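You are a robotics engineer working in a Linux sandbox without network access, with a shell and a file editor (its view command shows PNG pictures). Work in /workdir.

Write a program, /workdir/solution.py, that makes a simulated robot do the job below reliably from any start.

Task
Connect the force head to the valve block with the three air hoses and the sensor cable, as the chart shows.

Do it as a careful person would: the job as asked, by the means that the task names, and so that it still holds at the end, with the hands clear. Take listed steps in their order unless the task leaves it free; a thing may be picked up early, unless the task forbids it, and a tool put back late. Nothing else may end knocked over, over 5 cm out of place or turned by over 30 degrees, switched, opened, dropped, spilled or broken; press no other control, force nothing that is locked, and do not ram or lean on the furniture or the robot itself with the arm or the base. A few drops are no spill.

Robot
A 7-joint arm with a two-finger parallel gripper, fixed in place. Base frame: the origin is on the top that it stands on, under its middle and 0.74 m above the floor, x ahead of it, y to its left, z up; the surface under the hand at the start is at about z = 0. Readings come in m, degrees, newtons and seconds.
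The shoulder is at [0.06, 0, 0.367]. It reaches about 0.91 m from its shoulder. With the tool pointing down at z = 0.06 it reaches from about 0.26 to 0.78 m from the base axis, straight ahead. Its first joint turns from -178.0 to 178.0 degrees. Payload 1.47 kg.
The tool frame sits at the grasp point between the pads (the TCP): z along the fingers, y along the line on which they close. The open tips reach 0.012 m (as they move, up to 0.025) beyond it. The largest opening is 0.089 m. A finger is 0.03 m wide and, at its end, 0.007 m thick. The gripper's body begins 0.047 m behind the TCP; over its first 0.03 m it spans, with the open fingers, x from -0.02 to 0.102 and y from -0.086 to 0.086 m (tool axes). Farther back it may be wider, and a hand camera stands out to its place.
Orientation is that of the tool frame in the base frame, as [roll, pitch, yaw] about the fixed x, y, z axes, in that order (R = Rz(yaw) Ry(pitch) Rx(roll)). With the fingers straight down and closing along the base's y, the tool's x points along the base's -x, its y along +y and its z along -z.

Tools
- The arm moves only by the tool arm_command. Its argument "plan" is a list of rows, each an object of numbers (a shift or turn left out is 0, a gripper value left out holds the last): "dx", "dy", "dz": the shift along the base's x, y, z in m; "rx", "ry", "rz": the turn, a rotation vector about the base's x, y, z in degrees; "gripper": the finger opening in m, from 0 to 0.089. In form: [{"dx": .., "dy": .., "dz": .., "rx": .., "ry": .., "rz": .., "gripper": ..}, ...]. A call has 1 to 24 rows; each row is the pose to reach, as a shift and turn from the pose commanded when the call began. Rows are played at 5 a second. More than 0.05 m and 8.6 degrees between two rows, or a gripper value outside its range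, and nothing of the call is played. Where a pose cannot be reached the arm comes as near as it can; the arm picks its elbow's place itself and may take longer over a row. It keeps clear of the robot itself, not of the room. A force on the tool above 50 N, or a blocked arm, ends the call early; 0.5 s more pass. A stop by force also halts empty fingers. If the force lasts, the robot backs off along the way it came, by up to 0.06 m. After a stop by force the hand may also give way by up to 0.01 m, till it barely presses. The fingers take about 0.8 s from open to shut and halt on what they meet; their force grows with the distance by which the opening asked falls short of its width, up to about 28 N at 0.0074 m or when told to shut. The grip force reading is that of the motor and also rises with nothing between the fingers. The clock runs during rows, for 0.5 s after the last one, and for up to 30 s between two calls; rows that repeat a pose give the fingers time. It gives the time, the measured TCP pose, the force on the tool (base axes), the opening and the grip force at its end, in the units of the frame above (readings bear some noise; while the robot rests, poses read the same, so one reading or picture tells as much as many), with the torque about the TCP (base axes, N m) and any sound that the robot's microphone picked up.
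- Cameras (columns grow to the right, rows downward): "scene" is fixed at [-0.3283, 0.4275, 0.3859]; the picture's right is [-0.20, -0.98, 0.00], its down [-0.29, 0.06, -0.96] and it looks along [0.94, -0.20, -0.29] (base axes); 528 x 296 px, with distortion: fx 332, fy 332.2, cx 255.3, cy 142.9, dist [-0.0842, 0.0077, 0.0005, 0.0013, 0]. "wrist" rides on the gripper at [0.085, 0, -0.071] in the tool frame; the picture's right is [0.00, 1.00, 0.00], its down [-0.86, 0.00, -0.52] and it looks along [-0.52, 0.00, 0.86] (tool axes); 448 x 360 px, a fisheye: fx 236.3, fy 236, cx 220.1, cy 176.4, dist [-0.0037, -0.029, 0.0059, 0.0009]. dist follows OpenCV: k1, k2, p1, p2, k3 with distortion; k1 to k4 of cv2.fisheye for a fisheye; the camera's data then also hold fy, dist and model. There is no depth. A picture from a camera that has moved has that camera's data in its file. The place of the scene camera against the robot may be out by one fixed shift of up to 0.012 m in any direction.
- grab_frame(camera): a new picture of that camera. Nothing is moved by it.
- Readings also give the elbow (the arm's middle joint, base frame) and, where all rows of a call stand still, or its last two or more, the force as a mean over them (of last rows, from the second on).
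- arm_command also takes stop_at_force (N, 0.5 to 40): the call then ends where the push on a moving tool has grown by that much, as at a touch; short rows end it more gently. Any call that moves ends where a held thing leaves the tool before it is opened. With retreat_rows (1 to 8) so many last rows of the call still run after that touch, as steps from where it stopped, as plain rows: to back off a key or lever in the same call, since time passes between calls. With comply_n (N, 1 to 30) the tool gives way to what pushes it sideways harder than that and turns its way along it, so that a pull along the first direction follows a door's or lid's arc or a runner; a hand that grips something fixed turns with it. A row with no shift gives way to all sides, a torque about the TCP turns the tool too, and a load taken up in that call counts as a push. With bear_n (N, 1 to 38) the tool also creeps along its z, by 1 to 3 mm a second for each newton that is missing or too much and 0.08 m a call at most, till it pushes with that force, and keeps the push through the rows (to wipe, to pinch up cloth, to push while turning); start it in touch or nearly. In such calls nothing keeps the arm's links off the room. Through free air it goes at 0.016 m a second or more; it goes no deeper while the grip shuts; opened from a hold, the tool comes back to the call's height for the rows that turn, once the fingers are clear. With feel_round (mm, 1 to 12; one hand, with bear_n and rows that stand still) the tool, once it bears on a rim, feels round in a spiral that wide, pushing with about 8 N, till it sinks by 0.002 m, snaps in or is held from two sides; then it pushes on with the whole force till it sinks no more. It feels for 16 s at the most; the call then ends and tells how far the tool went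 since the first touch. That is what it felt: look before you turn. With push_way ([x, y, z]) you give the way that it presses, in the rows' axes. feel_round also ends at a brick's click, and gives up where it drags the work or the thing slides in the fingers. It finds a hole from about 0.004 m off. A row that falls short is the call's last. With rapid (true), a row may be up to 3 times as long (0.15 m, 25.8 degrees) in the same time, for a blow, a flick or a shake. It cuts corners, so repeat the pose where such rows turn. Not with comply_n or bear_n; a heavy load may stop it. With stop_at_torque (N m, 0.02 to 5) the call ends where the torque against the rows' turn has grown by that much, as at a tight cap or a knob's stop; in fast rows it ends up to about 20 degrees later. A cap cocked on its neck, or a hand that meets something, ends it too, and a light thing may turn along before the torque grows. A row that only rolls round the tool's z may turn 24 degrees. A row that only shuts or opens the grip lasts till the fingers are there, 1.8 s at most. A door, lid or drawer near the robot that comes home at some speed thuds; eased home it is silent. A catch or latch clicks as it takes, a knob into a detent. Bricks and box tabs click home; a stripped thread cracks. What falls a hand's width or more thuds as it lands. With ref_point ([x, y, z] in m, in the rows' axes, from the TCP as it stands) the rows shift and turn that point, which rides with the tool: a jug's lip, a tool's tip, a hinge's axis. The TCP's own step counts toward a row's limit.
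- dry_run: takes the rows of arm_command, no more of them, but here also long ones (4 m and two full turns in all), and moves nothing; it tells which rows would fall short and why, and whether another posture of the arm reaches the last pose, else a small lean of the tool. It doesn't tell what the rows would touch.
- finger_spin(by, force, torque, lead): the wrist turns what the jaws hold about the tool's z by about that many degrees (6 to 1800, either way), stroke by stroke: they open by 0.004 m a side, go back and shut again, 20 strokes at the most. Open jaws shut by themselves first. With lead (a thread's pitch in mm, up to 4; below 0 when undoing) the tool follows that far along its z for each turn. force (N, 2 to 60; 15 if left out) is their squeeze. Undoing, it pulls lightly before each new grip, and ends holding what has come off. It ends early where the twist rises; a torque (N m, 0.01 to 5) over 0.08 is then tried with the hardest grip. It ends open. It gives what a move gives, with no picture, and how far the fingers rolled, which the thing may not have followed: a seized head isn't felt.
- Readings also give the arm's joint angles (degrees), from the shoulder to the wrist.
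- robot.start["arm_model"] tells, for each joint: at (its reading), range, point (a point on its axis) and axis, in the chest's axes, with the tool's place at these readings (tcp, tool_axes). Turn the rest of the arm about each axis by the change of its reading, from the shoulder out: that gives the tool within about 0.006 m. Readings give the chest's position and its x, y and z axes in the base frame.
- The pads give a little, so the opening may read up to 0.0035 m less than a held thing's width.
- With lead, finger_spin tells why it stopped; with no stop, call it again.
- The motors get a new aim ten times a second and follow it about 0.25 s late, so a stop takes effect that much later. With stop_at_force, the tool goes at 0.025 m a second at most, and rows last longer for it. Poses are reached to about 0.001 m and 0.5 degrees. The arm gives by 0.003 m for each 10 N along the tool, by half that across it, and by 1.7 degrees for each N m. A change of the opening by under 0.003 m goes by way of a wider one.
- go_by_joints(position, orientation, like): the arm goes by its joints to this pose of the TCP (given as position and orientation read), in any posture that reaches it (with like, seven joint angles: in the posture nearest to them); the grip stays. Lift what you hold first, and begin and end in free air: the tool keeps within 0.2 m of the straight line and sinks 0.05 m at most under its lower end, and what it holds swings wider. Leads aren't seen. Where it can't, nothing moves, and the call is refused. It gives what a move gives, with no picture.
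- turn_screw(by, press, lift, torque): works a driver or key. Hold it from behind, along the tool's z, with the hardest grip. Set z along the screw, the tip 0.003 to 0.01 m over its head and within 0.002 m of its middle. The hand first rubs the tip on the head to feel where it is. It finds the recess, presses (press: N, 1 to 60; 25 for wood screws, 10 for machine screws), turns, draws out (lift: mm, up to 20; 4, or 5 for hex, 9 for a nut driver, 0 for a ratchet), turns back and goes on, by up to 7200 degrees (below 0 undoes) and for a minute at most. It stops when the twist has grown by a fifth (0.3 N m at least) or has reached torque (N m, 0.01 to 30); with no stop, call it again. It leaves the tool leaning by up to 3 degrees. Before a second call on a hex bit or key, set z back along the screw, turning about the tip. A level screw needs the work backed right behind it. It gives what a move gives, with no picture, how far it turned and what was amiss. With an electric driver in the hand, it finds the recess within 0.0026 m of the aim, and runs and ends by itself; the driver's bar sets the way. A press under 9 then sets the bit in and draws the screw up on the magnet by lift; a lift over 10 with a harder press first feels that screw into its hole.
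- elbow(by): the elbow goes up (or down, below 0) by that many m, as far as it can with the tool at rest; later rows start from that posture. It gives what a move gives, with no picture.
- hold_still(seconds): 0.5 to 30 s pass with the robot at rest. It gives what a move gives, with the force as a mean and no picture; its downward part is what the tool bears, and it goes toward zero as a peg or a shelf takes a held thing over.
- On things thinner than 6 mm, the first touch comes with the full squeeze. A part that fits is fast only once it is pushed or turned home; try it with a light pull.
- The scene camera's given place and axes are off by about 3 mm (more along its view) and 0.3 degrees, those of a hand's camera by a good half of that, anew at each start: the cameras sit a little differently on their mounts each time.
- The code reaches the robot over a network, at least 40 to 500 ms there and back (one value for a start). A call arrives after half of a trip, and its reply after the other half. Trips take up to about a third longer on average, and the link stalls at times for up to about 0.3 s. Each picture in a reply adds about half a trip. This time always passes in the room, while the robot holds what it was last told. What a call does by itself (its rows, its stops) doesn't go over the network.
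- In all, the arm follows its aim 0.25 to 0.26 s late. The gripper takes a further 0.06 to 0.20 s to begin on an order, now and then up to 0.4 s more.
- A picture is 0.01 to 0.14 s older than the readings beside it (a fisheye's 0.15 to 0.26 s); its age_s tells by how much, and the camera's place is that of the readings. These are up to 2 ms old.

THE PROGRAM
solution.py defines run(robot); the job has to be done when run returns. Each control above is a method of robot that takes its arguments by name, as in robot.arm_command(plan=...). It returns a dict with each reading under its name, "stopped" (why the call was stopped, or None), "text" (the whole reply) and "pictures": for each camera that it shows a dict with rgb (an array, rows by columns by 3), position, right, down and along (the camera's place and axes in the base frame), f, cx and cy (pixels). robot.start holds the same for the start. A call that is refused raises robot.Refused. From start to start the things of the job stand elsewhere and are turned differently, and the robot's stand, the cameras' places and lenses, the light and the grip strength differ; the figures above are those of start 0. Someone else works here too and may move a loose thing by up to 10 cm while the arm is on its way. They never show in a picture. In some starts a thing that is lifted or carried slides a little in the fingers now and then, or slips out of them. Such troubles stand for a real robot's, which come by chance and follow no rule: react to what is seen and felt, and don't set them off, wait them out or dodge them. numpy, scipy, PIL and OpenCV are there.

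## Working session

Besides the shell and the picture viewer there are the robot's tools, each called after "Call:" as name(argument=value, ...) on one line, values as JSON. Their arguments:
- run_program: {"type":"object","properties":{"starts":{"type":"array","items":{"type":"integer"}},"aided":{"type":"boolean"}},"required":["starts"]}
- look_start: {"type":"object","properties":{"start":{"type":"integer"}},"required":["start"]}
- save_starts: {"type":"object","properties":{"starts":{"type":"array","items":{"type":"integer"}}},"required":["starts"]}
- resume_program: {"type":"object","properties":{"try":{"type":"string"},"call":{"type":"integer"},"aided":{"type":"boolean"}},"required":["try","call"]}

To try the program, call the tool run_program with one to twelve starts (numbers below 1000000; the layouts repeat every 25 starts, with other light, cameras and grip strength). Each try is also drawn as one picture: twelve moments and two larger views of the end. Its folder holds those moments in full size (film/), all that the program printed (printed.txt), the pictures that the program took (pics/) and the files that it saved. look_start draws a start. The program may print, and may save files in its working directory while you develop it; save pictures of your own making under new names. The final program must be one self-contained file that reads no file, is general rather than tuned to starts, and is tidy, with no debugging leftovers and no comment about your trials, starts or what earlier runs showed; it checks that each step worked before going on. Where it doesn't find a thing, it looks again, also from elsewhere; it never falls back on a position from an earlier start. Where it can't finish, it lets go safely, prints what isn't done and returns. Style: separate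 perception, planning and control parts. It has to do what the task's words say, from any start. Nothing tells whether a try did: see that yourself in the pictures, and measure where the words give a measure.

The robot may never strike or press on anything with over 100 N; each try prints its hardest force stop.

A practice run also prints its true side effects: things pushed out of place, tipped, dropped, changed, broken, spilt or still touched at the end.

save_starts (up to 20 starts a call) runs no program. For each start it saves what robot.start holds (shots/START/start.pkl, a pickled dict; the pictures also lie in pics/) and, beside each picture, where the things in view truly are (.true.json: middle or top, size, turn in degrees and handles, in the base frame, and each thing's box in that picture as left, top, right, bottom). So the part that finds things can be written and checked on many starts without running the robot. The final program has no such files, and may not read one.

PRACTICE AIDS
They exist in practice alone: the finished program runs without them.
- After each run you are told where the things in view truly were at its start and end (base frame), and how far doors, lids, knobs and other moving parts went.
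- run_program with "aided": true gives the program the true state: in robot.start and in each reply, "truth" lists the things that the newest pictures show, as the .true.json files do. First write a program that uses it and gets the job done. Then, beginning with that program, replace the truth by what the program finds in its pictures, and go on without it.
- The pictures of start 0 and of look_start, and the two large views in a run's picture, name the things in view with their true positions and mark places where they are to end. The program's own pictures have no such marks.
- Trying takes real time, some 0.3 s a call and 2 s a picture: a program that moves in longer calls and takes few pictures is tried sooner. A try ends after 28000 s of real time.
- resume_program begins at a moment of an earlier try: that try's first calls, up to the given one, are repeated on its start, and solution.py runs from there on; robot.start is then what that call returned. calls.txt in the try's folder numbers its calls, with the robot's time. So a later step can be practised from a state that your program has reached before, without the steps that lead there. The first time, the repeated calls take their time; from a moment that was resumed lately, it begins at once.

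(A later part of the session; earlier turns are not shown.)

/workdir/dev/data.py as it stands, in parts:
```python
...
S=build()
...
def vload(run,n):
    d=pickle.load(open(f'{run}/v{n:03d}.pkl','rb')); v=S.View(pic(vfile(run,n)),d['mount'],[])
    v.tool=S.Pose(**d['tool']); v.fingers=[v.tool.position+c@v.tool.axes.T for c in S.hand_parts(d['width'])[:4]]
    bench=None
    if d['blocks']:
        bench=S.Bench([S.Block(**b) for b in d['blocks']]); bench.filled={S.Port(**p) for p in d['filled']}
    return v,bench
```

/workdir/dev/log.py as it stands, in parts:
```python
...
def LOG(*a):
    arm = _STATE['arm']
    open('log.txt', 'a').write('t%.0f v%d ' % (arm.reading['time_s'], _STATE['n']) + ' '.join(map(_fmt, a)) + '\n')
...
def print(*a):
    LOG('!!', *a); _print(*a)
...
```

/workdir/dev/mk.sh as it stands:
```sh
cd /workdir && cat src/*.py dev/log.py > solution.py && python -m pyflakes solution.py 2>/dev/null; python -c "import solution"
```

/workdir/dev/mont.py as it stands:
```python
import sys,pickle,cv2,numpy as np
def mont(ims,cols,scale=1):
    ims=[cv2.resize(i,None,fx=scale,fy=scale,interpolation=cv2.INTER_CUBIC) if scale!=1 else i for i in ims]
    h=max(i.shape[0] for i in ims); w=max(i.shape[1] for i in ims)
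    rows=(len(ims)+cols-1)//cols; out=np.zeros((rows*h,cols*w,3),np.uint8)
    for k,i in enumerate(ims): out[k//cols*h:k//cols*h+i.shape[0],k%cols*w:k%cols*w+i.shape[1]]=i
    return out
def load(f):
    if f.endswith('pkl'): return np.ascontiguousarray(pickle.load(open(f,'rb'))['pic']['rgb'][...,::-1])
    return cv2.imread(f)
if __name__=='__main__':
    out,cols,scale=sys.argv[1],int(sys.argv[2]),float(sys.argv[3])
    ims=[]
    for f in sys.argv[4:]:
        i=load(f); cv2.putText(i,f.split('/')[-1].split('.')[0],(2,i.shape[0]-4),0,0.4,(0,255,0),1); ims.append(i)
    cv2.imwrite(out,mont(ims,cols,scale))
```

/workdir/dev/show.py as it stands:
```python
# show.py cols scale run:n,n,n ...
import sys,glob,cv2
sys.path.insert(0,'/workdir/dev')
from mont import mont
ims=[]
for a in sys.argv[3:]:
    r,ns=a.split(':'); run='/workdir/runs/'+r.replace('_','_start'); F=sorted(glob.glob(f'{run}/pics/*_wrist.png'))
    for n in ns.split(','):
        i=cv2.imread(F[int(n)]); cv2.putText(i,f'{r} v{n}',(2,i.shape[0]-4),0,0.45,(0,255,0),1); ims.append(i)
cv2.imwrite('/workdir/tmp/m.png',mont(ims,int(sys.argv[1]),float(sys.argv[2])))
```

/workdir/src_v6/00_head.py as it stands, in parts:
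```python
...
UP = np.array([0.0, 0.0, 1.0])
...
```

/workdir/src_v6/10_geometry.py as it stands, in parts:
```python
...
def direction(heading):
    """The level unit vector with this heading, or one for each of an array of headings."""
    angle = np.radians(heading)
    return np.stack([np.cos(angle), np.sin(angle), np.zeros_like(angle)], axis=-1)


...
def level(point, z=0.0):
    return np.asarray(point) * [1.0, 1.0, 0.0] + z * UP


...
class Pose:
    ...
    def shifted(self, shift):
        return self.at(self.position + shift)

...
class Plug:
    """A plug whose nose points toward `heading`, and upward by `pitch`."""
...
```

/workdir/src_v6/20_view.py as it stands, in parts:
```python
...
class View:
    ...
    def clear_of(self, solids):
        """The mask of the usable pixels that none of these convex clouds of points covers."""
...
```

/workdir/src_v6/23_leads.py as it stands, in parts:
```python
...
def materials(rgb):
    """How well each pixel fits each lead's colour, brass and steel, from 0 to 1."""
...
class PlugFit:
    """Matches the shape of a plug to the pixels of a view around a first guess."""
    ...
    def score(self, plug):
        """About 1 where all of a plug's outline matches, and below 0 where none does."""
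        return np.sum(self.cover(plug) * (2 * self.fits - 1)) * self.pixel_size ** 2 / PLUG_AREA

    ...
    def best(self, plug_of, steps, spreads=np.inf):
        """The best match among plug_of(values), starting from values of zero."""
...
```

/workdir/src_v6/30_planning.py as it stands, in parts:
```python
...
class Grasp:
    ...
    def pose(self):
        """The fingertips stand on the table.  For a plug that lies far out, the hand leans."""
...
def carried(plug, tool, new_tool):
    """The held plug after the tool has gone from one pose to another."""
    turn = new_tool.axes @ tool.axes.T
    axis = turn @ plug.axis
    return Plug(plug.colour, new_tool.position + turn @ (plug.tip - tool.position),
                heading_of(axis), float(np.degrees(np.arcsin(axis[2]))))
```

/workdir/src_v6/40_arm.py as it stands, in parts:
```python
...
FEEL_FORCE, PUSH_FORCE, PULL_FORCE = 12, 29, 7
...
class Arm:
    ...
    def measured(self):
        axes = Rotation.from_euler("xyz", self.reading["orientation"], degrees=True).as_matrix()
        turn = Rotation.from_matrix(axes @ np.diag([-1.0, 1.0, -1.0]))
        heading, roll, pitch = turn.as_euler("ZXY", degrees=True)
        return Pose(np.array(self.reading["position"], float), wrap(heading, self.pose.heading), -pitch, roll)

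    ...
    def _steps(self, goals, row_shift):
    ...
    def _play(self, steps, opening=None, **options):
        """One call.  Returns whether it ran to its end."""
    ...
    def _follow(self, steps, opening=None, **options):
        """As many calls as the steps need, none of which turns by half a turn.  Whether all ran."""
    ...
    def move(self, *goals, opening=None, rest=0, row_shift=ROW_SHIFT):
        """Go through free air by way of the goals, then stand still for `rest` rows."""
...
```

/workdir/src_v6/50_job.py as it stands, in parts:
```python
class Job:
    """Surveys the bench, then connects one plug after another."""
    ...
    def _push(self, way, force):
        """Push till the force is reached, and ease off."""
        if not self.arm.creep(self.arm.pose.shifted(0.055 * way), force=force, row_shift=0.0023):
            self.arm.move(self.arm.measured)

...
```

```bash
cd /workdir; cat > tmp/body.py <<'E'
def _ca(self):
    arm=self.arm
    port=[p for p in self.ports if p.colour=='yellow' and p.side<0][0]
    inward=direction(port.inward); left=direction(port.inward+90)
    B=np.array([inward,left,UP]); p0=arm.measured.position
    def rep(tag):
        m=arm.measured
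        LOG(tag,'cmd',B@(arm.pose.position-p0)*1000,'meas',B@(m.position-p0)*1000,'F',B@arm.force,'T',B@np.array(arm.reading['torque']),'h',m.heading,m.tilt,m.roll,arm.reading.get('heard'),arm.reading['stopped'])
    self._push(inward, FEEL_FORCE); rep('felt')
    for k in range(9):
        arm._play([arm.pose.shifted(0.0025*inward)]*4); rep(k)
        if arm.reading['stopped'] or arm.latched or np.linalg.norm(arm.force)>38: break
    arm.move(arm.measured)
Job.connect_all = _ca
E
python dev/res.py 024_508:23 tmp/body.py
```

```text
resume at call 103 104 247.8 s grab_frame
```

Call:
resume_program(try="024_start508", call=105)

```text
start 508: the program ran to its end; ended at 267 s after 11 calls; force stops 0; side effects: al yellow cable b is still touched; picture: runs/025_start508/film.png
truly, at the start (base frame, m): red air hose middle [0.365, 0.435, 0.004]; red coupling middle [0.571, 0.59, 0.007], turned 123.0 degrees; red coupling middle [0.159, 0.28, 0.007], turned 123.0 degrees; blue air hose middle [0.399, 0.383, 0.004]; blue coupling middle [0.613, 0.527, 0.008], turned 42.0 degrees; blue coupling middle [0.187, 0.236, 0.007], turned 115.0 degrees; yellow sensor cable middle [0.415, 0.263, 0.003]; yellow connector middle [0.552, 0.481, 0.013], turned 106.0 degrees; yellow connector middle [0.28, 0.043, 0.007], turned 146.0 degrees; black air hose middle [0.45, 0.296, 0.005]; black coupling middle [0.635, 0.476, 0.007], turned 124.0 degrees; black coupling middle [0.267, 0.115, 0.007], turned 140.0 degrees
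truly, at the end (base frame, m): red air hose middle [0.361, 0.342, 0.016]; red coupling middle [0.495, 0.545, 0.008], turned -47.0 degrees; red coupling middle [0.384, 0.126, 0.054], turned 112.0 degrees; blue air hose middle [0.394, 0.39, 0.004]; blue coupling middle [0.578, 0.568, 0.007], turned 136.0 degrees; blue coupling middle [0.187, 0.236, 0.007], turned 117.0 degrees; yellow sensor cable middle [0.44, 0.321, 0.021]; yellow connector middle [0.574, 0.5, 0.007], turned 169.0 degrees; yellow connector middle [0.41, 0.16, 0.06], turned 46.0 degrees; black air hose middle [0.495, 0.376, 0.005]; black coupling middle [0.702, 0.529, 0.007], turned 130.0 degrees; black coupling middle [0.28, 0.233, 0.007], turned 80.0 degrees
Not done: the yellow lead's plug on the near block; the blue lead's plug on the near block; the black lead's plug on the near block; the yellow lead's plug on the far block; the red lead's plug on the far block; the blue lead's plug on the far block; the black lead's plug on the far block
```

```bash
cd /workdir; cat $(ls -d runs/* | tail -1)/log.txt | cut -c1-250
```

```text
t253 v0 felt cmd [19.60 -0.0000 0.0000] meas [19.59 -0.35 0.10] F [-1.41 0.28 1.20] T [0.0283 0.0566 -0.0300] h -44.80 0.50 -0.20 None stopped in row 13: the force on the tool changed by as much as was asked; the commanded pose now lies on the row's 
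t254 v0 0 cmd [22.10 -0.0000 0.0000] meas [19.73 -0.35 0.10] F [-5.51 0.63 3.41] T [-0.0141 0.0424 -0.0100] h -45.10 0.40 -0.1000 None None
t256 v0 1 cmd [24.60 0.0000 0.0000] meas [19.94 -0.42 0.20] F [-7.95 0.93 3.53] T [0.0141 0.0707 0.0300] h -44.90 0.30 -0.1000 None None
t257 v0 2 cmd [27.10 0.0000 0.0000] meas [20.15 -0.35 0.30] F [-13.88 0.63 6.21] T [0.0424 0.20 0.0100] h -44.60 -0.0000 -0.20 None None
t258 v0 3 cmd [29.60 0.0000 0.0000] meas [20.29 -0.35 0.30] F [-17.48 0.62 7.31] T [-0.0142 0.23 -0.0200] h -44.50 -0.20 -0.30 None None
t260 v0 4 cmd [32.10 0.0000 0.0000] meas [20.08 -0.56 0.50] F [-20.52 1.54 7.39] T [0.0353 0.35 0.0200] h -44.20 -0.1000 0.0000 None None
t261 v0 5 cmd [34.60 0.0000 0.0000] meas [20.29 -0.49 0.80] F [-25.90 -0.0237 10.38] T [0.0141 0.42 -0.0200] h -44.00 -0.20 -0.20 None None
t263 v0 6 cmd [37.10 0.0000 0.0000] meas [26.16 -0.70 0.10] F [-20.03 0.22 9.02] T [-0.0142 0.0849 0.0100] h -44.30 0.30 -0.1000 None None
t264 v0 7 cmd [39.60 0.0000 0.0000] meas [26.30 -0.70 0.10] F [-24.52 -1.20 9.31] T [-0.0424 0.17 -0.0100] h -44.10 0.10 -0.30 None None
t266 v0 8 cmd [42.10 0.0000 0.0000] meas [26.38 -0.78 -0.10] F [-27.95 0.74 9.16] T [-0.0212 0.13 -0.0100] h -43.90 0.10 -0.30 None None
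t267 v0 !! Not done: the yellow lead's plug on the near block; the blue lead's plug on the near block; the black lead's plug on the near block; the yellow lead's plug on the far block; the red lead's plug on the far block; the blue lead's plug on the
```

```bash
cd /workdir; for s in 506 513 503; do echo == $s; grep -E "held|felt|pushed|note|sits" runs/024_start$s/log.txt | grep -B2 -A4 "False" | cut -c1-200; done; python dev/show.py 3 1.0 024_508:21,22,23,24,25,47
```

```text
== 506
t149 v15 felt 2.59 [-1.74 -2.59 3.47]
t154 v15 felt 11.92 [3.45 -11.92 -3.09]
t156 v15 pushed 0.0121 False [3.50 -12.05 -2.95] 0.60
t162 v16 sits yellow -1 -0.27 -10.57 -0.41 [0.50 0.28 0.59]
t166 v17 sits yellow -1 -0.0777 -3.41 -1.02 [0.0000 0.0021 0.61]
t169 v18 sits yellow -1 -0.14 -11.94 0.25 [0.48 0.42 0.54]
t248 v24 held [0.11 0.14 -0.13] 0 0.78 0.56 0.0149 [15.20 17.70 8.60 147.00 -9.60 15.70 -57.30]
--
t403 v34 felt 0.84 [-0.55 -0.84 -1.40]
t407 v34 felt 5.13 [0.93 -5.13 5.45]
t410 v34 pushed 0.0091 False [0.77 -9.09 4.58] 0.10
t416 v35 sits black -1 0.68 7.73 1.41 [0.71 0.90 0.76]
t426 v35 note reseat 0.0077 0.0350 0.0148 True
t432 v36 sits black -1 0.73 0.0592 0.33 [0.74 0.92 0.78]
t464 v40 held [0.52 0.41 -0.35] 0 -0.57 0.67 0.0147 [29.40 9.70 2.20 161.60 -0.90 8.70 -57.20]
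== 513
t274 v23 held [0.76 -0.14 0.19] 0 -0.66 0.52 0.0146 [16.10 17.90 7.50 147.20 -8.20 15.10 -58.70]
t280 v23 felt 8.79 [-0.29 -8.79 1.71]
t283 v23 pushed 0.0155 False [-0.11 -15.55 1.37] -0.30
t290 v24 sits yellow -1 0.54 0.80 0.40 [0.46 0.91 0.61]
t301 v24 note reseat 0.0008 0.0350 0.0147 True
t307 v25 sits yellow -1 0.53 -0.40 0.45 [0.43 0.92 0.62]
t384 v31 held [0.62 -0.0142 0.0693] 0 -0.50 0.58 0.0149 [21.90 9.90 8.30 161.30 -7.10 8.80 -52.90]
--
t724 v55 held [0.90 0.44 -0.43] 0 -0.48 0.47 0.0154 [17.20 51.20 -2.70 84.30 2.90 44.40 -76.80]
t730 v55 felt 11.60 [-0.14 -11.60 0.59]
t735 v55 pushed 0.0138 False [0.22 -13.76 0.24] -1.60
t741 v56 sits blue 1 0.61 3.67 -0.99 [0.63 0.88 0.64]
t753 v56 note reseat 0.0037 0.0350 0.0153 True
t759 v57 sits blue 1 0.63 -1.17 -0.22 [0.68 0.89 0.64]
t764 v58 sits blue -1 0.61 -1.10 0.33 [0.71 0.86 0.68]
== 503
t319 v37 held [0.11 3.40 -6.41] 0 -0.67 0.34 0.0150 [33.10 43.80 -10.90 98.40 -13.80 47.90 -54.70]
t325 v37 felt 14.52 [-0.26 -14.52 0.48]
t328 v37 pushed 0.0176 False [0.26 -17.61 0.45] 17.70
t333 v38 sits red 1 -0.60 -5.73 -0.0762 [0.47 0.0002 0.52]
t335 v39 sits red 1 -0.43 -4.32 0.0786 [0.54 0.0003 0.85]
t337 v40 sits red 1 -0.46 -4.35 -0.28 [0.52 0.0003 0.81]
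t398 v46 held [0.45 -0.0346 0.0339] 0 -0.17 0.72 0.0148 [16.30 44.80 -0.80 96.50 1.20 38.80 -75.20]
--
t525 v58 sits black 1 0.77 1.19 -0.81 [0.71 0.95 0.85]
t525 v58 sits blue 1 0.55 -0.69 -1.27 [0.67 0.86 0.60]
t535 v58 note reseat 0.0017 0.0350 0.0152 False
t540 v59 sits black -1 0.68 0.0547 0.38 [0.72 0.91 0.76]
t548 v59 note reseat 0.0001 0.0600 0.0094 False
t553 v60 sits black -1 0.68 0.13 0.20 [0.73 0.90 0.76]
t560 v60 note reseat 0.0001 0.0600 0.0092 False
t565 v61 sits black -1 0.67 0.32 0.83 [0.72 0.90 0.75]
```

View /workdir/tmp/m.png

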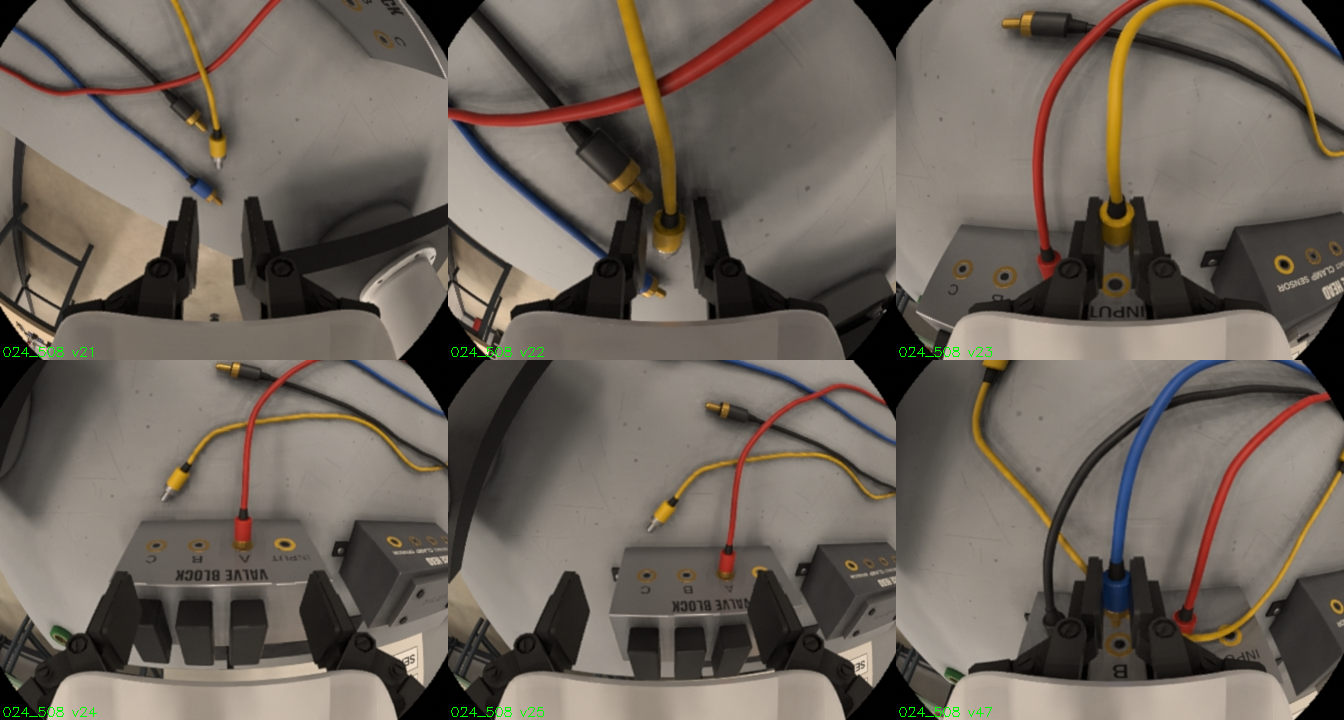

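```bash
cd /workdir; cat dev/t_step.py; ls dev; cat dev/mont.py; ls runs/024_start508/pics | head -5; nproc
```

```text
# t_step.py cols scale run:view:side ...
from data import *
import time
W={'yellow':[0,3],'red':[1,2],'blue':[2,0],'black':[3,1]}
def f(x):
    if isinstance(x,S.Grasp): return 'G(%.3f %.3f t%.0f h%.0f s%.0f r%.0f)'%(*x.place[:2],x.pose.tilt,x.heading,x.station*1e3,x.run_in*1e3)
    if isinstance(x,S.Plug): return 'P(%.2f %.2f h%.0f)'%(*x.middle[:2],x.heading)
    if isinstance(x,list): return '['+' '.join(map(f,x))+']'
    return '%.2f'%x if isinstance(x,float) else str(x)
if os.environ.get('V'): S.LOG=lambda *a: print(*map(f,a))
def box(im,v,g,col,pose=None):
    c=(pose or g.landing).fingertips
    for s in (-1,1):
        P=np.array([(x,s*y,0) for x,y in ((-.015,g.opening/2),(.015,g.opening/2),(.015,g.opening/2+.007),(-.015,g.opening/2+.007),(-.015,g.opening/2))])
        drawpath(im,v,S.level(c+S.turned(P,g.heading)),SC,col)
SC=float(sys.argv[2]); ims=[]
for a in sys.argv[3:]:
    r,n,side=a.split(':'); run='/workdir/runs/'+r.replace('_','_start'); side=int(side)
    v,bench=vload(run,int(n)); t0=time.time(); M=S.TableMap(v,bench)
    ports=[p for p in S.ports_of(bench,W) if p.side==side and not any(q.side==side and q.colour==p.colour for q in bench.filled)]
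    sg=[s for s in (S.sight(p,M) for p in ports) if s]; t1=time.time()
    st=S.next_step(sg,{p:S.Record() for p in ports},None)
    print(a,'->',st and (st.port.colour,f(st.grasp),f(st.rest),round(st.hardship,2)),round(t1-t0,1),round(time.time()-t1,1))
    im=cv2.resize(u8(v.rgb),None,fx=SC,fy=SC,interpolation=cv2.INTER_CUBIC)
    for s in sg:
        drawpath(im,v,S.level(s.end.hose,bench.hose_height(s.port.colour,s.end.hose)[:,None]-0.004),SC,(255,255,255))
        if s.end.plug: drawplug(im,v,s.end.plug,SC)
    if st:
        box(im,v,st.grasp,(0,255,0))
        if st.rest: box(im,v,st.rest,(255,0,255)); drawpath(im,v,np.array([st.rest.place,st.plug_place]),SC,(255,0,255))
    cv2.putText(im,a,(2,im.shape[0]-int(110*SC)),0,0.5,(0,255,0),1); ims.append(im[:int(260*SC)])
cv2.imwrite('tmp/m.png',mont(ims,int(sys.argv[1]),1))
ba_test.py
base.py
cam.py
data.py
drift.py
exp_main.py
ins.py
log.py
mk.sh
mont.py
plans.py
reach.py
res.py
show.py
stops.py
survey_main.py
t_black.py
t_chart.py
t_ev.py
t_h.py
t_held.py
t_one.py
t_ov.py
t_plan.py
t_plug.py
t_pull.py
t_step.py
x_hang.py
x_push.py
import sys,pickle,cv2,numpy as np
def mont(ims,cols,scale=1):
    ims=[cv2.resize(i,None,fx=scale,fy=scale,interpolation=cv2.INTER_CUBIC) if scale!=1 else i for i in ims]
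    h=max(i.shape[0] for i in ims); w=max(i.shape[1] for i in ims)
    rows=(len(ims)+cols-1)//cols; out=np.zeros((rows*h,cols*w,3),np.uint8)
    for k,i in enumerate(ims): out[k//cols*h:k//cols*h+i.shape[0],k%cols*w:k%cols*w+i.shape[1]]=i
    return out
def load(f):
    if f.endswith('pkl'): return np.ascontiguousarray(pickle.load(open(f,'rb'))['pic']['rgb'][...,::-1])
    return cv2.imread(f)
if __name__=='__main__':
    out,cols,scale=sys.argv[1],int(sys.argv[2]),float(sys.argv[3])
    ims=[]
    for f in sys.argv[4:]:
        i=load(f); cv2.putText(i,f.split('/')[-1].split('.')[0],(2,i.shape[0]-4),0,0.4,(0,255,0),1); ims.append(i)
    cv2.imwrite(out,mont(ims,cols,scale))
000_scene.json
000_scene.png
000_wrist.json
000_wrist.png
005_wrist.json
2
```

```bash
cd /workdir; cat dev/data.py; cat dev/t_held.py; sh dev/mk.sh; grep -h astride runs/02[024]_*/log.txt | awk '{print $4, $5}' | python -c "
import sys,numpy as np
a=np.loadtxt(sys.stdin); print(len(a)); print(np.histogram(a[:,0],bins=np.arange(-20,21,2))); print(np.unique(a[:,1],return_counts=True))"; grep -h ' held ' runs/02[024]_*/log.txt | awk '{print $7}' | sort | uniq -c
```

```text
import glob,json,cv2,numpy as np,sys,os,types,re,pickle
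sys.path.insert(0,os.path.dirname(__file__))
from mont import mont
np.set_printoptions(precision=4,suppress=True,linewidth=170)
def build():
    src=''.join(open(f).read() for f in sorted(glob.glob('/workdir/src/*.py')))
    open('/workdir/tmp/built.py','w').write(src)
    m=types.ModuleType('S'); sys.modules['S']=m; m.DEBUG=[]; m.LOG=lambda *a:None; exec(compile(src,'/workdir/tmp/built.py','exec'),m.__dict__); return m
S=build()
def pic(f):
    d=json.load(open(f[:-4]+'.json')); d['rgb']=cv2.imread(f)[...,::-1]; return d
def pics(run): return sorted(glob.glob(f'{run}/pics/*_wrist.png'))[1:]
SURV=sorted(glob.glob('/workdir/runs/00[78]_start*'))
def survey(run):
    c=run+'/cal.pkl'
    F=pics(run)
    if not os.path.exists(c):
        V=[view(f) for f in F[:6]]
        b,m,n=S.calibrate(V,S.find_blocks(V[0])); pickle.dump(([(x.centre,x.inward) for x in b],m),open(c,'wb'))
    b,m=pickle.load(open(c,'rb'))
    return [S.Block(*x) for x in b],m,F
def u8(x,g=150):
    x=np.clip(x*g,0,255).astype(np.uint8)
    return np.ascontiguousarray(x[...,::-1] if x.ndim==3 else np.dstack([x]*3))
def truth(start):
    return json.load(open(f'/workdir/shots/{start}/pics/000_scene.true.json'))['things']
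def toolpose(v):
    """tool position/axes from a view's given camera"""
    l=np.radians(S.CAMERA_LEAN)
    C=np.array([[0,1,0],[-np.cos(l),0,-np.sin(l)],[-np.sin(l),0,np.cos(l)]]).T
    A=v.given_axes@C.T
    return v.given_origin-A@S.CAMERA_IN_TOOL,A
def handparts(v,w):
    p,A=toolpose(v); return [p+c@A.T for c in S.hand_parts(w)[:4]]
def drawplug(im,v,p,sc=1,col=(0,255,0)):
    a,b=(v.project(np.array([p.tip,p.point(0.053)]))+.5)*sc-.5
    cv2.line(im,tuple((a*16).astype(int)),tuple((b*16).astype(int)),col,1,cv2.LINE_AA,4); cv2.circle(im,tuple((a*16).astype(int)),32,col,1,cv2.LINE_AA,4)

def view(f,m=np.zeros(6),w=0.089):
    v=S.View(pic(f),m,[]); v.fingers=handparts(v,w); return v
def drawpath(im,v,P,sc=1,col=(0,255,255)):
    cv2.polylines(im,[(((v.project(P)+.5)*sc-.5)*16).astype(np.int32)],False,col,1,cv2.LINE_AA,4)
def vfile(run,n): return sorted(glob.glob(f'{run}/pics/*_wrist.png'))[n]
def vload(run,n):
    d=pickle.load(open(f'{run}/v{n:03d}.pkl','rb')); v=S.View(pic(vfile(run,n)),d['mount'],[])
    v.tool=S.Pose(**d['tool']); v.fingers=[v.tool.position+c@v.tool.axes.T for c in S.hand_parts(d['width'])[:4]]
    bench=None
    if d['blocks']:
        bench=S.Bench([S.Block(**b) for b in d['blocks']]); bench.filled={S.Port(**p) for p in d['filled']}
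    return v,bench
from data import *
cases=[]
for run in sorted(glob.glob('/workdir/runs/011_start*')):
    L=open(run+'/log.txt').read().split('\n'); col=None
    for l in L:
        w=l.split()
        if len(w)>3 and w[2]=='plan': col=w[3]
        if len(w)>3 and w[2]=='held': cases.append((run,int(w[1][1:]),col))
ims=[]
for run,n,col in cases:
    v,b=vload(run,n); t=v.tool; ahead=S.direction(t.heading)
    exp=S.Plug(col,t.position+0.033*ahead-0.0186*S.UP,t.heading)
    fit=S.PlugFit(v,S.materials(v.rgb),v.clear_of(v.fingers),exp,0.045)
    sight=exp.middle-v.origin; sight/=np.linalg.norm(sight); way=ahead-(ahead@sight)*sight; way/=np.linalg.norm(way); aside=S.direction(t.heading+90)
    def moved(x,p=0):
        q=S.Plug(col,np.zeros(3),t.heading+x[2],p); q.tip=exp.middle+x[0]*way+x[1]*aside+S.BODY_MIDDLE*q.axis; return q
    a=fit.best(lambda x:moved(x),(0.002,0.001,2.),np.array([0.01,0.001,1.5]))
    c=fit.best(lambda x:moved(x,x[3]),(0.002,0.001,2.,5),np.array([0.01,0.001,1.5,8]))
    print(run[-8:],n,col,'fixed %.1f %.1f s%.2f | pitch %.1f tip %.1f s%.2f'%((a.tip-exp.tip)@way*1e3,(a.tip-exp.tip)@aside*1e3,a.score,c.pitch,(c.tip-exp.tip)@way*1e3,c.score),np.round(fit.shares(a),2))
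    im=cv2.resize(u8(v.rgb),None,fx=3,fy=3,interpolation=cv2.INTER_CUBIC); drawplug(im,v,exp,3)
    ims.append(im[330:800,540:780])
cv2.imwrite('/workdir/tmp/m.png',mont(ims[:14],7,0.9))
304
(array([  1,   0,   0,   0,   3,   1,   1,   2,   4,  20, 182,  77,   9,
         1,   0,   0,   0,   0,   0,   0]), array([-20, -18, -16, -14, -12, -10,  -8,  -6,  -4,  -2,   0,   2,   4,
         6,   8,  10,  12,  14,  16,  18,  20]))
(array([-15.,   0.]), array([  3, 301]))
    288 0
      3 black
      2 blue
      2 red
      2 yellow
```

```bash
cd /workdir; cat > dev/held_cases.py <<'E'
from data import *
def cases(pats):
    out=[]
    for run in sorted(sum((glob.glob('/workdir/runs/'+p) for p in pats),[])):
        cur=None; col=None; ast=None
        for l in open(run+'/log.txt'):
            w=l.replace('[',' ').replace(']',' ').split()
            if len(w)<4: continue
            if w[2]=='plan': col=w[3]; side=int(w[4]); cur=None
            if w[2]=='astride': ast=(int(w[1][1:]),float(w[3]),float(w[4]),float(w[5]))
            if w[2]=='held':
                cur=dict(run=run,n=int(w[1][1:]),col=col,side=side,ast=ast,off=np.array(w[3:6],float),pitch=float(w[6]),score=float(w[8]),width=float(w[9]),felt=[],pushed=[]); out.append(cur)
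            if w[2]=='felt' and cur: cur['felt'].append((float(w[3]),float(w[6])))
            if w[2]=='pushed' and cur: cur['pushed'].append((float(w[3])*1000,w[4]=='True'))
    return out
E
cat > dev/t_pitch.py <<'E'
from held_cases import *
R=[]
for c in cases(['020_*','022_*','024_*']):
    v,b=vload(c['run'],c['n']); t=v.tool; ahead=S.direction(t.heading)
    # nominal plug in the hand
    va,_=vload(c['run'],c['ast'][0]); ta=va.tool
    e0=S.Plug(c['col'],S.level(ta.fingertips,S.PLUG_RADIUS)+S.GRIP_STATION*S.direction(ta.heading),ta.heading)
    exp=S.carried(e0,ta,t)
    fit=S.PlugFit(v,S.materials(v.rgb),v.clear_of(v.fingers),exp,0.05)
    aside=S.direction(exp.heading+90); way=np.cross(aside,v.origin-exp.middle); way/=np.linalg.norm(way)
    def moved(slide,pitch,sw=0.,turn=0.):
        p=S.Plug(exp.colour,np.zeros(3),exp.heading+turn,pitch); p.tip=exp.middle+slide*way+sw*aside+S.BODY_MIDDLE*p.axis; return p
    prof=[];sl=[]
    P=np.arange(-30,31,6)
    for p in P:
        s0=max(np.linspace(-0.018,0.018,25),key=lambda s:fit.score(moved(s,p)))
        q=fit.best(lambda x:moved(s0+x[0],p,x[1],x[2]),(0.001,0.001,2.),np.array([0.01,0.001,1.5]))
        prof.append(q.score); sl.append((q.middle-exp.middle)@way*1000)
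    c['prof']=np.array(prof); c['sl']=np.array(sl); c['tilt']=t.tilt; c['ep']=exp.pitch; R.append(c)
pickle.dump(R,open('tmp/pitch.pkl','wb'))
E
time python dev/t_pitch.py; cat > tmp/p.py <<'E'
import pickle,numpy as np
R=pickle.load(open('/workdir/tmp/pitch.pkl','rb')); P=np.arange(-30,31,6)
def pk(c):
    k=int(np.clip(np.argmax(c['prof']),1,9)); a,b,d=c['prof'][k-1:k+2]; return P[k]+6*np.clip(0.5*(a-d)/min(a-2*b+d,-1e-9),-1,1)
for col in ('yellow','red','blue','black'):
    x=np.array([pk(c) for c in R if c['col']==col]); print(col,len(x),np.percentile(x,[0,5,25,50,75,95,100]).round(1))
for c in R:
    odd=len(c['felt'])!=1 or not c['pushed'] or not c['pushed'][-1][1]
    if odd or abs(pk(c))>7: print(c['run'][-12:].replace('start',''),c['n'],c['col'][:3],c['side'],'ast %.1f'%c['ast'][1],'pk %.0f'%pk(c),'gain %.2f'%(c['prof'].max()-c['prof'][5]),'s %.2f'%c['prof'].max(),'sl %.1f'%c['sl'][np.argmax(c['prof'])],'tilt %.0f'%c['tilt'],[z for d,z in c['felt']][-1:],len(c['felt']),[(round(d),s) for d,s in c['pushed']])
E
python tmp/p.py
```

```text
yellow 73 [-11.2  -3.7  -1.1  -0.3   0.8   2.1   6.1]
red 73 [-5.4 -4.2 -3.6 -2.4 -0.8  0.4  6.2]
blue 72 [-7.  -5.5 -3.1 -2.3 -1.5  0.1  1.6]
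black 70 [ 4.   9.7 14.1 15.8 18.4 21.  24.2]
020_301 27 bla -1 ast 0.7 pk 14 gain 0.01 s 0.70 sl 1.5 tilt -0 [0.5] 1 [(14, True)]
020_301 39 bla 1 ast 2.6 pk 20 gain 0.04 s 0.79 sl -0.3 tilt -1 [0.074] 1 [(16, True)]
020_302 17 yel -1 ast 1.9 pk -3 gain 0.00 s 0.47 sl 1.5 tilt -0 [0.53] 4 [(15, True)]
020_302 29 bla -1 ast 0.5 pk 12 gain 0.03 s 0.75 sl 1.0 tilt 0 [0.92] 1 [(12, True)]
020_302 37 bla 1 ast 2.9 pk 17 gain 0.04 s 0.81 sl -0.1 tilt -0 [-1.06] 2 [(16, True)]
020_303 27 bla -1 ast 1.8 pk 18 gain 0.03 s 0.74 sl -0.1 tilt 0 [-0.32] 1 [(15, True)]
020_303 38 red 1 ast -10.6 pk 6 gain 0.06 s 0.53 sl -4.9 tilt 20 [-0.65] 1 [(18, False)]
020_303 47 bla 1 ast 3.2 pk 18 gain 0.03 s 0.77 sl -0.6 tilt 0 [0.74] 6 [(18, True)]
020_304 21 yel -1 ast 1.9 pk 3 gain 0.00 s 0.57 sl -1.0 tilt -0 [-3.47] 2 [(16, True)]
020_304 29 bla -1 ast 0.8 pk 11 gain 0.02 s 0.62 sl 0.6 tilt 0 [2.57] 1 [(11, False)]
020_304 64 bla 1 ast 1.6 pk 19 gain 0.03 s 0.79 sl 0.6 tilt 0 [0.79] 1 [(14, True)]
020_305 32 bla -1 ast -2.9 pk 20 gain 0.02 s 0.74 sl -0.5 tilt -0 [0.16] 1 [(14, True)]
020_305 51 bla 1 ast 1.6 pk 19 gain 0.05 s 0.79 sl 1.6 tilt -0 [1.12] 1 [(13, True)]
020_306 18 bla -1 ast -0.2 pk 13 gain 0.03 s 0.74 sl 1.7 tilt -0 [-0.6] 1 [(16, True)]
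020_306 46 yel 1 ast 2.2 pk 5 gain 0.01 s 0.56 sl 1.2 tilt -0 [-3.36] 2 [(18, True)]
020_306 66 bla 1 ast 1.9 pk 14 gain 0.04 s 0.73 sl 2.3 tilt 0 [1.34] 1 [(20, True)]
020_307 25 blu -1 ast 1.4 pk -3 gain 0.01 s 0.61 sl 1.8 tilt 0 [0.48] 3 [(14, True)]
020_307 29 bla -1 ast -0.1 pk 13 gain 0.03 s 0.73 sl 1.0 tilt 0 [1.22] 3 [(12, True)]
020_307 39 red 1 ast 1.9 pk -1 gain 0.00 s 0.37 sl 1.9 tilt 14 [0.14] 2 [(15, True)]
020_307 47 bla 1 ast 1.7 pk 19 gain 0.02 s 0.77 sl 1.1 tilt -0 [0.57] 1 [(13, True)]
020_312 15 yel -1 ast -3.4 pk 1 gain 0.00 s 0.52 sl 3.1 tilt -0 [-1.44] 2 [(20, True)]
020_312 19 red -1 ast 0.5 pk -3 gain 0.01 s 0.47 sl 0.4 tilt -0 [-0.25] 8 [(19, True)]
020_312 29 bla -1 ast 0.4 pk 14 gain 0.03 s 0.73 sl 0.8 tilt -0 [0.12] 4 [(14, True), (20, True)]
020_312 54 bla 1 ast 0.9 pk 15 gain 0.04 s 0.74 sl -1.1 tilt -0 [0.52] 1 [(19, True)]
020_313 40 blu -1 ast 0.5 pk 0 gain 0.00 s 0.67 sl -0.6 tilt -0 [-2.45] 2 [(19, True)]
020_314 34 bla -1 ast 1.4 pk 17 gain 0.03 s 0.72 sl 1.4 tilt 0 [0.72] 1 [(15, True)]
020_314 46 bla 1 ast 1.3 pk 21 gain 0.03 s 0.75 sl -0.5 tilt 0 [-0.15] 1 [(20, True)]
020_316 27 bla -1 ast 0.8 pk 18 gain 0.03 s 0.77 sl -0.3 tilt 0 [-0.18] 1 [(15, True)]
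020_316 39 bla 1 ast 1.7 pk 15 gain 0.05 s 0.79 sl 1.0 tilt 0 [0.5] 1 [(16, True)]
020_317 26 bla -1 ast 1.3 pk 16 gain 0.02 s 0.70 sl -0.0 tilt 0 [-0.0503] 1 [(12, True)]
020_317 36 blu -1 ast 1.1 pk 2 gain 0.00 s 0.62 sl -0.0 tilt -0 [-2.73] 2 [(15, True)]
020_317 54 bla 1 ast -0.4 pk 14 gain 0.03 s 0.76 sl -1.2 tilt -0 [0.51] 1 [(14, True)]
022_408 13 red -1 ast 2.1 pk 2 gain 0.00 s 0.62 sl -0.6 tilt -0 [-3.14] 2 [(16, True)]
022_408 45 bla 1 ast 2.4 pk 16 gain 0.03 s 0.75 sl 0.3 tilt 0 [0.35] 1 [(14, True)]
022_409 29 bla -1 ast 0.9 pk 17 gain 0.03 s 0.73 sl -0.6 tilt 0 [-0.28] 2 [(20, True), (20, True)]
022_409 37 bla 1 ast 2.0 pk 17 gain 0.04 s 0.77 sl 0.2 tilt -0 [1.34] 3 [(19, True)]
022_410 38 bla -1 ast 0.4 pk 8 gain 0.01 s 0.71 sl 1.5 tilt 0 [0.99] 1 [(12, True)]
022_410 48 bla 1 ast -0.2 pk 15 gain 0.02 s 0.76 sl 1.1 tilt 0 [0.38] 1 [(16, True)]
022_411 17 bla -1 ast -0.4 pk 12 gain 0.02 s 0.69 sl 1.3 tilt -0 [1.83] 5 [(12, True)]
022_411 48 bla 1 ast 1.0 pk 16 gain 0.02 s 0.77 sl 1.2 tilt -0 [0.0501] 1 [(16, True)]
022_413 29 yel -1 ast 3.4 pk -5 gain 0.02 s 0.56 sl -0.1 tilt -0 [1.6] 1 [(18, False)]
022_413 38 bla -1 ast 0.9 pk 13 gain 0.04 s 0.76 sl 2.1 tilt 0 [-0.15] 1 [(21, True)]
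022_413 47 bla 1 ast 3.2 pk 17 gain 0.03 s 0.81 sl 0.5 tilt -0 [-1.34] 1 [(19, True)]
022_415 31 bla -1 ast 1.2 pk 16 gain 0.03 s 0.73 sl 1.5 tilt -0 [0.67] 1 [(14, True)]
022_415 41 bla 1 ast 1.1 pk 21 gain 0.05 s 0.76 sl 0.0 tilt 0 [-0.45] 1 [(16, True)]
022_415 49 blu 1 ast 4.2 pk -1 gain 0.00 s 0.52 sl -0.6 tilt 7 [-0.66] 7 [(17, True)]
022_418 42 bla -1 ast 1.0 pk 19 gain 0.01 s 0.68 sl 0.9 tilt -0 [0.63] 1 [(13, True)]
022_418 48 bla 1 ast 1.9 pk 24 gain 0.02 s 0.74 sl 0.3 tilt -0 [-0.38] 1 [(20, True)]
022_418 56 yel 1 ast -2.6 pk 6 gain 0.04 s 0.40 sl 1.0 tilt 20 [-0.71] 1 [(21, False)]
022_419 29 bla -1 ast 0.2 pk 13 gain 0.03 s 0.73 sl 0.3 tilt -0 [0.68] 1 [(12, True)]
022_419 37 bla 1 ast -0.6 pk 19 gain 0.02 s 0.77 sl -1.0 tilt -0 [-0.43] 1 [(15, True)]
022_419 48 blu 1 ast -6.9 pk -4 gain 0.03 s 0.56 sl -4.9 tilt 7 [-2.06] 1 [(17, False)]
022_420 19 yel -1 ast 1.2 pk 1 gain 0.00 s 0.57 sl -0.2 tilt -0 [-2.74] 2 [(17, True)]
022_420 30 bla -1 ast 0.5 pk 19 gain 0.03 s 0.79 sl 0.3 tilt -0 [-1.37] 2 [(15, True)]
022_420 53 bla 1 ast -0.0 pk 13 gain 0.03 s 0.78 sl 0.4 tilt -0 [0.22] 1 [(20, True)]
022_421 29 bla -1 ast -0.5 pk 14 gain 0.04 s 0.75 sl -0.4 tilt 0 [0.58] 1 [(13, True)]
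022_421 43 bla 1 ast 1.6 pk 15 gain 0.05 s 0.79 sl 0.9 tilt 0 [0.46] 1 [(13, True)]
022_422 13 red -1 ast 0.9 pk -3 gain 0.00 s 0.54 sl 0.0 tilt 0 [-0.99] 2 [(18, True), (20, True)]
022_422 21 bla -1 ast 0.1 pk 16 gain 0.02 s 0.72 sl -0.2 tilt -0 [0.59] 1 [(14, True)]
022_422 25 blu -1 ast 0.6 pk -2 gain 0.00 s 0.61 sl 0.2 tilt -0 [-1.05] 2 [(19, True), (20, True)]
022_422 32 yel 1 ast 5.8 pk -2 gain 0.00 s 0.40 sl -1.7 tilt 20 [0.2] 1 [(20, False)]
022_422 43 bla 1 ast 1.4 pk 15 gain 0.03 s 0.76 sl 0.9 tilt 0 [0.76] 1 [(21, True)]
022_424 27 bla -1 ast 0.7 pk 15 gain 0.03 s 0.74 sl 0.9 tilt -0 [0.75] 1 [(12, True)]
022_424 47 bla 1 ast -0.6 pk 16 gain 0.04 s 0.81 sl 0.1 tilt 0 [0.66] 1 [(18, True)]
024_500 27 bla -1 ast -0.0 pk 11 gain 0.03 s 0.74 sl 0.5 tilt -0 [-0.75] 1 [(12, True)]
024_500 41 bla 1 ast 1.9 pk 21 gain 0.05 s 0.78 sl 0.6 tilt -0 [-1.03] 1 [(13, True)]
024_501 28 bla -1 ast 0.4 pk 14 gain 0.03 s 0.73 sl 0.9 tilt -0 [0.89] 1 [(13, True)]
024_501 40 bla 1 ast 2.1 pk 21 gain 0.02 s 0.75 sl -0.6 tilt -0 [0.55] 1 [(14, True)]
024_502 25 bla -1 ast 1.1 pk 13 gain 0.02 s 0.71 sl 1.4 tilt 1 [0.33] 1 [(14, True)]
024_502 37 bla 1 ast 3.0 pk 16 gain 0.03 s 0.79 sl 0.2 tilt -0 [-0.4] 1 [(19, True)]
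024_502 47 blu 1 ast 1.3 pk -7 gain 0.07 s 0.46 sl 1.2 tilt 7 [-0.0868] 1 [(22, True)]
024_503 27 bla -1 ast 1.8 pk 15 gain 0.03 s 0.74 sl 0.3 tilt 0 [-0.23] 1 [(19, True)]
024_503 37 red 1 ast -10.7 pk -2 gain 0.00 s 0.34 sl -7.4 tilt 20 [0.48] 1 [(18, False)]
024_503 46 bla 1 ast -0.1 pk 19 gain 0.04 s 0.77 sl -1.2 tilt -0 [-0.15] 1 [(19, True)]
024_504 41 bla -1 ast 0.3 pk 15 gain 0.03 s 0.76 sl 0.1 tilt 0 [0.57] 1 [(12, True)]
024_504 59 bla 1 ast 1.2 pk 17 gain 0.05 s 0.79 sl -0.2 tilt 0 [0.26] 1 [(12, True)]
024_505 23 yel -1 ast 1.7 pk 1 gain 0.00 s 0.55 sl 0.1 tilt -0 [-2.05] 2 [(15, True)]
024_505 31 bla -1 ast 0.4 pk 17 gain 0.00 s 0.71 sl 0.2 tilt -0 [0.79] 1 [(13, True)]
024_505 35 yel 1 ast 4.3 pk -1 gain 0.00 s 0.47 sl 0.4 tilt 7 [0.79] 2 [(15, True)]
024_505 43 bla 1 ast 1.0 pk 15 gain 0.03 s 0.74 sl 1.5 tilt 0 [1.2] 1 [(13, True)]
024_506 15 yel -1 ast 1.4 pk 3 gain 0.00 s 0.38 sl -12.0 tilt 0 [-3.09] 10 [(12, False)]
024_506 34 bla -1 ast -3.0 pk 4 gain 0.01 s 0.64 sl 2.2 tilt -0 [5.45] 3 [(9, False)]
024_506 40 blu -1 ast 2.0 pk 1 gain 0.00 s 0.67 sl -0.9 tilt -0 [-3.38] 2 [(17, True)]
024_506 52 bla 1 ast 2.6 pk 18 gain 0.01 s 0.73 sl 0.3 tilt -0 [0.56] 1 [(14, True)]
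024_508 23 yel -1 ast 6.2 pk -11 gain 0.07 s 0.50 sl -2.3 tilt 1 [0.5] 1 [(12, False)]
024_508 43 bla -1 ast 0.5 pk 19 gain 0.03 s 0.71 sl 0.4 tilt 0 [-0.23] 1 [(13, True)]
024_508 47 blu -1 ast 1.8 pk -3 gain 0.00 s 0.60 sl 1.5 tilt 0 [-0.45] 1 [(11, False)]
024_508 70 bla 1 ast 1.2 pk 17 gain 0.04 s 0.76 sl 0.7 tilt 0 [0.88] 1 [(13, True)]
024_511 34 bla -1 ast 0.2 pk 17 gain 0.02 s 0.73 sl 0.1 tilt -0 [-0.27] 1 [(13, True)]
024_511 51 bla 1 ast 0.4 pk 8 gain 0.00 s 0.69 sl 1.7 tilt -0 [1.26] 1 [(14, True)]
024_513 23 yel -1 ast 2.6 pk -4 gain 0.02 s 0.53 sl -1.8 tilt -0 [1.71] 1 [(16, False)]
024_513 37 bla -1 ast 0.5 pk 16 gain 0.03 s 0.75 sl 0.5 tilt 0 [0.22] 1 [(13, True)]
024_513 47 bla 1 ast 3.7 pk 19 gain 0.02 s 0.79 sl -1.1 tilt -0 [-0.66] 1 [(15, True)]
024_513 55 blu 1 ast 4.4 pk -7 gain 0.09 s 0.55 sl -0.6 tilt 0 [0.59] 1 [(14, False)]
024_518 39 bla -1 ast -0.3 pk 15 gain 0.03 s 0.73 sl -0.8 tilt -0 [0.0735] 1 [(13, True)]
024_518 45 bla 1 ast 0.6 pk 15 gain 0.05 s 0.77 sl 0.1 tilt 0 [0.21] 1 [(13, True)]
024_523 27 bla -1 ast 0.6 pk 23 gain 0.01 s 0.74 sl -0.3 tilt -0 [-0.0489] 1 [(15, True)]
024_523 41 bla 1 ast 0.6 pk 19 gain 0.04 s 0.78 sl 0.5 tilt 0 [0.94] 1 [(15, True)]
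real	4m43.972s
user	4m39.327s
sys	0m4.174s
```

```bash
cd /workdir; cat > tmp/lib.py <<'E'
def _mk(self,colour,side):
    arm=self.arm
    port=[p for p in self.ports if p.colour==colour and p.side==side][0]
    inward=direction(port.inward); left=direction(port.inward+90)
    B=np.array([inward,left,UP]); p0=arm.measured.position
    def rep(tag):
        m=arm.measured
        LOG(tag,'cmd',B@(arm.pose.position-p0)*1000,'meas',B@(m.position-p0)*1000,'F',B@arm.force,'T',B@np.array(arm.reading['torque']),'h',m.heading,m.tilt,m.roll,'w',arm.width,arm.reading.get('heard'),str(arm.reading['stopped'])[:60])
    return arm,port,inward,left,rep
E
cat tmp/lib.py - > tmp/body.py <<'E'
def _ca(self):
    arm,port,inward,left,rep=_mk(self,'blue',-1)
    rep('felt')
    for k in range(9):
        arm._play([arm.pose.shifted(0.0025*inward)]*4); rep(k)
        if arm.reading['stopped'] or arm.latched or np.linalg.norm(arm.force)>38: break
    arm.move(arm.measured); rep('eased')
Job.connect_all = _ca
E
python dev/res.py 024_508:47 tmp/body.py
```

```text
resume at call 214 215 506.6 s grab_frame
```

Call:
resume_program(try="024_start508", call=217)

```text
start 508: the program ran to its end; ended at 516 s after 4 calls; force stops 0; side effects: al blue hose b is still touched; picture: runs/026_start508/film.png
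truly, at the start (base frame, m): red air hose middle [0.365, 0.435, 0.004]; red coupling middle [0.571, 0.59, 0.007], turned 123.0 degrees; red coupling middle [0.159, 0.28, 0.007], turned 123.0 degrees; blue air hose middle [0.399, 0.383, 0.004]; blue coupling middle [0.613, 0.527, 0.008], turned 42.0 degrees; blue coupling middle [0.187, 0.236, 0.007], turned 115.0 degrees; yellow sensor cable middle [0.415, 0.263, 0.003]; yellow connector middle [0.552, 0.481, 0.013], turned 106.0 degrees; yellow connector middle [0.28, 0.043, 0.007], turned 146.0 degrees; black air hose middle [0.45, 0.296, 0.005]; black coupling middle [0.635, 0.476, 0.007], turned 124.0 degrees; black coupling middle [0.267, 0.115, 0.007], turned 140.0 degrees
truly, at the end (base frame, m): red air hose middle [0.374, 0.349, 0.017]; red coupling middle [0.501, 0.562, 0.007], turned -41.0 degrees; red coupling middle [0.384, 0.126, 0.055], turned 86.0 degrees; blue air hose middle [0.363, 0.316, 0.017]; blue coupling middle [0.512, 0.513, 0.007], turned -48.0 degrees; blue coupling middle [0.354, 0.097, 0.055], turned 26.0 degrees; yellow sensor cable middle [0.314, 0.11, 0.037]; yellow connector middle [0.373, 0.295, 0.01], turned -164.0 degrees; yellow connector middle [0.205, 0.144, 0.007], turned 163.0 degrees; black air hose middle [0.349, 0.276, 0.017]; black coupling middle [0.517, 0.457, 0.008], turned 129.0 degrees; black coupling middle [0.325, 0.067, 0.054], turned 45.0 degrees
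Not done: the yellow lead's plug on the near block; the blue lead's plug on the near block; the yellow lead's plug on the far block; the red lead's plug on the far block; the blue lead's plug on the far block; the black lead's plug on the far block
```

```bash
cd /workdir; cat $(ls -d runs/* | tail -1)/log.txt | cut -c1-250
```

```text
t510 v0 felt cmd [0.0000 0.0000 0.0000] meas [0.0000 0.0000 0.0000] F [2.40 0.71 -1.40] T [0.0495 0.0071 0.0700] h -45.00 -0.0000 0.40 w 0.0147 None stopped in row 12: the force on the tool changed by as much 
t512 v0 0 cmd [2.50 0.0000 0.0000] meas [-0.0707 0.0707 -0.10] F [-3.40 1.04 0.54] T [0.0353 0.0778 -0.0200] h -44.80 0.20 0.0000 w 0.0147 None None
t513 v0 1 cmd [5.00 0.0000 0.0000] meas [0.21 -0.0707 0.20] F [-9.02 3.46 -0.20] T [0.0424 0.17 0.0700] h -44.60 -0.30 0.0000 w 0.0147 None None
t515 v0 2 cmd [7.50 0.0000 0.0000] meas [1.84 -0.42 0.20] F [-10.08 3.32 -0.31] T [0.0707 0.17 0.0800] h -44.60 -0.40 -0.1000 w 0.0147 snap None
t516 v0 eased cmd [1.84 -0.42 0.20] meas [1.77 -0.21 0.0000] F [2.19 0.92 -1.30] T [0.0354 -0.0212 0.0200] h -44.70 -0.0000 -0.40 w 0.0147 None None
t516 v0 !! Not done: the yellow lead's plug on the near block; the blue lead's plug on the near block; the yellow lead's plug on the far block; the red lead's plug on the far block; the blue lead's plug on the far block; the black lead's plug on the 
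```

```bash
cd /workdir; cat tmp/lib.py - > tmp/body.py <<'E'
def _ca(self):
    arm,port,inward,left,rep=_mk(self,'yellow',-1)
    self._push(inward, FEEL_FORCE); rep('felt')
    arm._follow(arm._steps([arm.pose.shifted(0.04*inward)],0.0023),stop_at_force=29,comply_n=2); rep('comply'); LOG(arm.reading['text'].replace('\n',' | ')[-400:])
    arm.move(arm.measured); rep('eased')
Job.connect_all = _ca
E
python dev/res.py 024_508:23 tmp/body.py
```

```text
resume at call 103 104 247.8 s grab_frame
```

Call:
resume_program(try="024_start508", call=105)

```text
start 508: the program ran to its end; ended at 257 s after 3 calls; force stops 0; side effects: al yellow cable b is still touched; picture: runs/027_start508/film.png
truly, at the start (base frame, m): red air hose middle [0.365, 0.435, 0.004]; red coupling middle [0.571, 0.59, 0.007], turned 123.0 degrees; red coupling middle [0.159, 0.28, 0.007], turned 123.0 degrees; blue air hose middle [0.399, 0.383, 0.004]; blue coupling middle [0.613, 0.527, 0.008], turned 42.0 degrees; blue coupling middle [0.187, 0.236, 0.007], turned 115.0 degrees; yellow sensor cable middle [0.415, 0.263, 0.003]; yellow connector middle [0.552, 0.481, 0.013], turned 106.0 degrees; yellow connector middle [0.28, 0.043, 0.007], turned 146.0 degrees; black air hose middle [0.45, 0.296, 0.005]; black coupling middle [0.635, 0.476, 0.007], turned 124.0 degrees; black coupling middle [0.267, 0.115, 0.007], turned 140.0 degrees
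truly, at the end (base frame, m): red air hose middle [0.361, 0.342, 0.016]; red coupling middle [0.495, 0.545, 0.008], turned -47.0 degrees; red coupling middle [0.384, 0.126, 0.054], turned 112.0 degrees; blue air hose middle [0.394, 0.39, 0.004]; blue coupling middle [0.578, 0.568, 0.007], turned 136.0 degrees; blue coupling middle [0.187, 0.236, 0.007], turned 117.0 degrees; yellow sensor cable middle [0.44, 0.321, 0.025]; yellow connector middle [0.574, 0.5, 0.007], turned 169.0 degrees; yellow connector middle [0.409, 0.16, 0.062], turned 47.0 degrees; black air hose middle [0.495, 0.376, 0.005]; black coupling middle [0.702, 0.529, 0.007], turned 130.0 degrees; black coupling middle [0.28, 0.233, 0.007], turned 80.0 degrees
Not done: the yellow lead's plug on the near block; the blue lead's plug on the near block; the black lead's plug on the near block; the yellow lead's plug on the far block; the red lead's plug on the far block; the blue lead's plug on the far block; the black lead's plug on the far block
```

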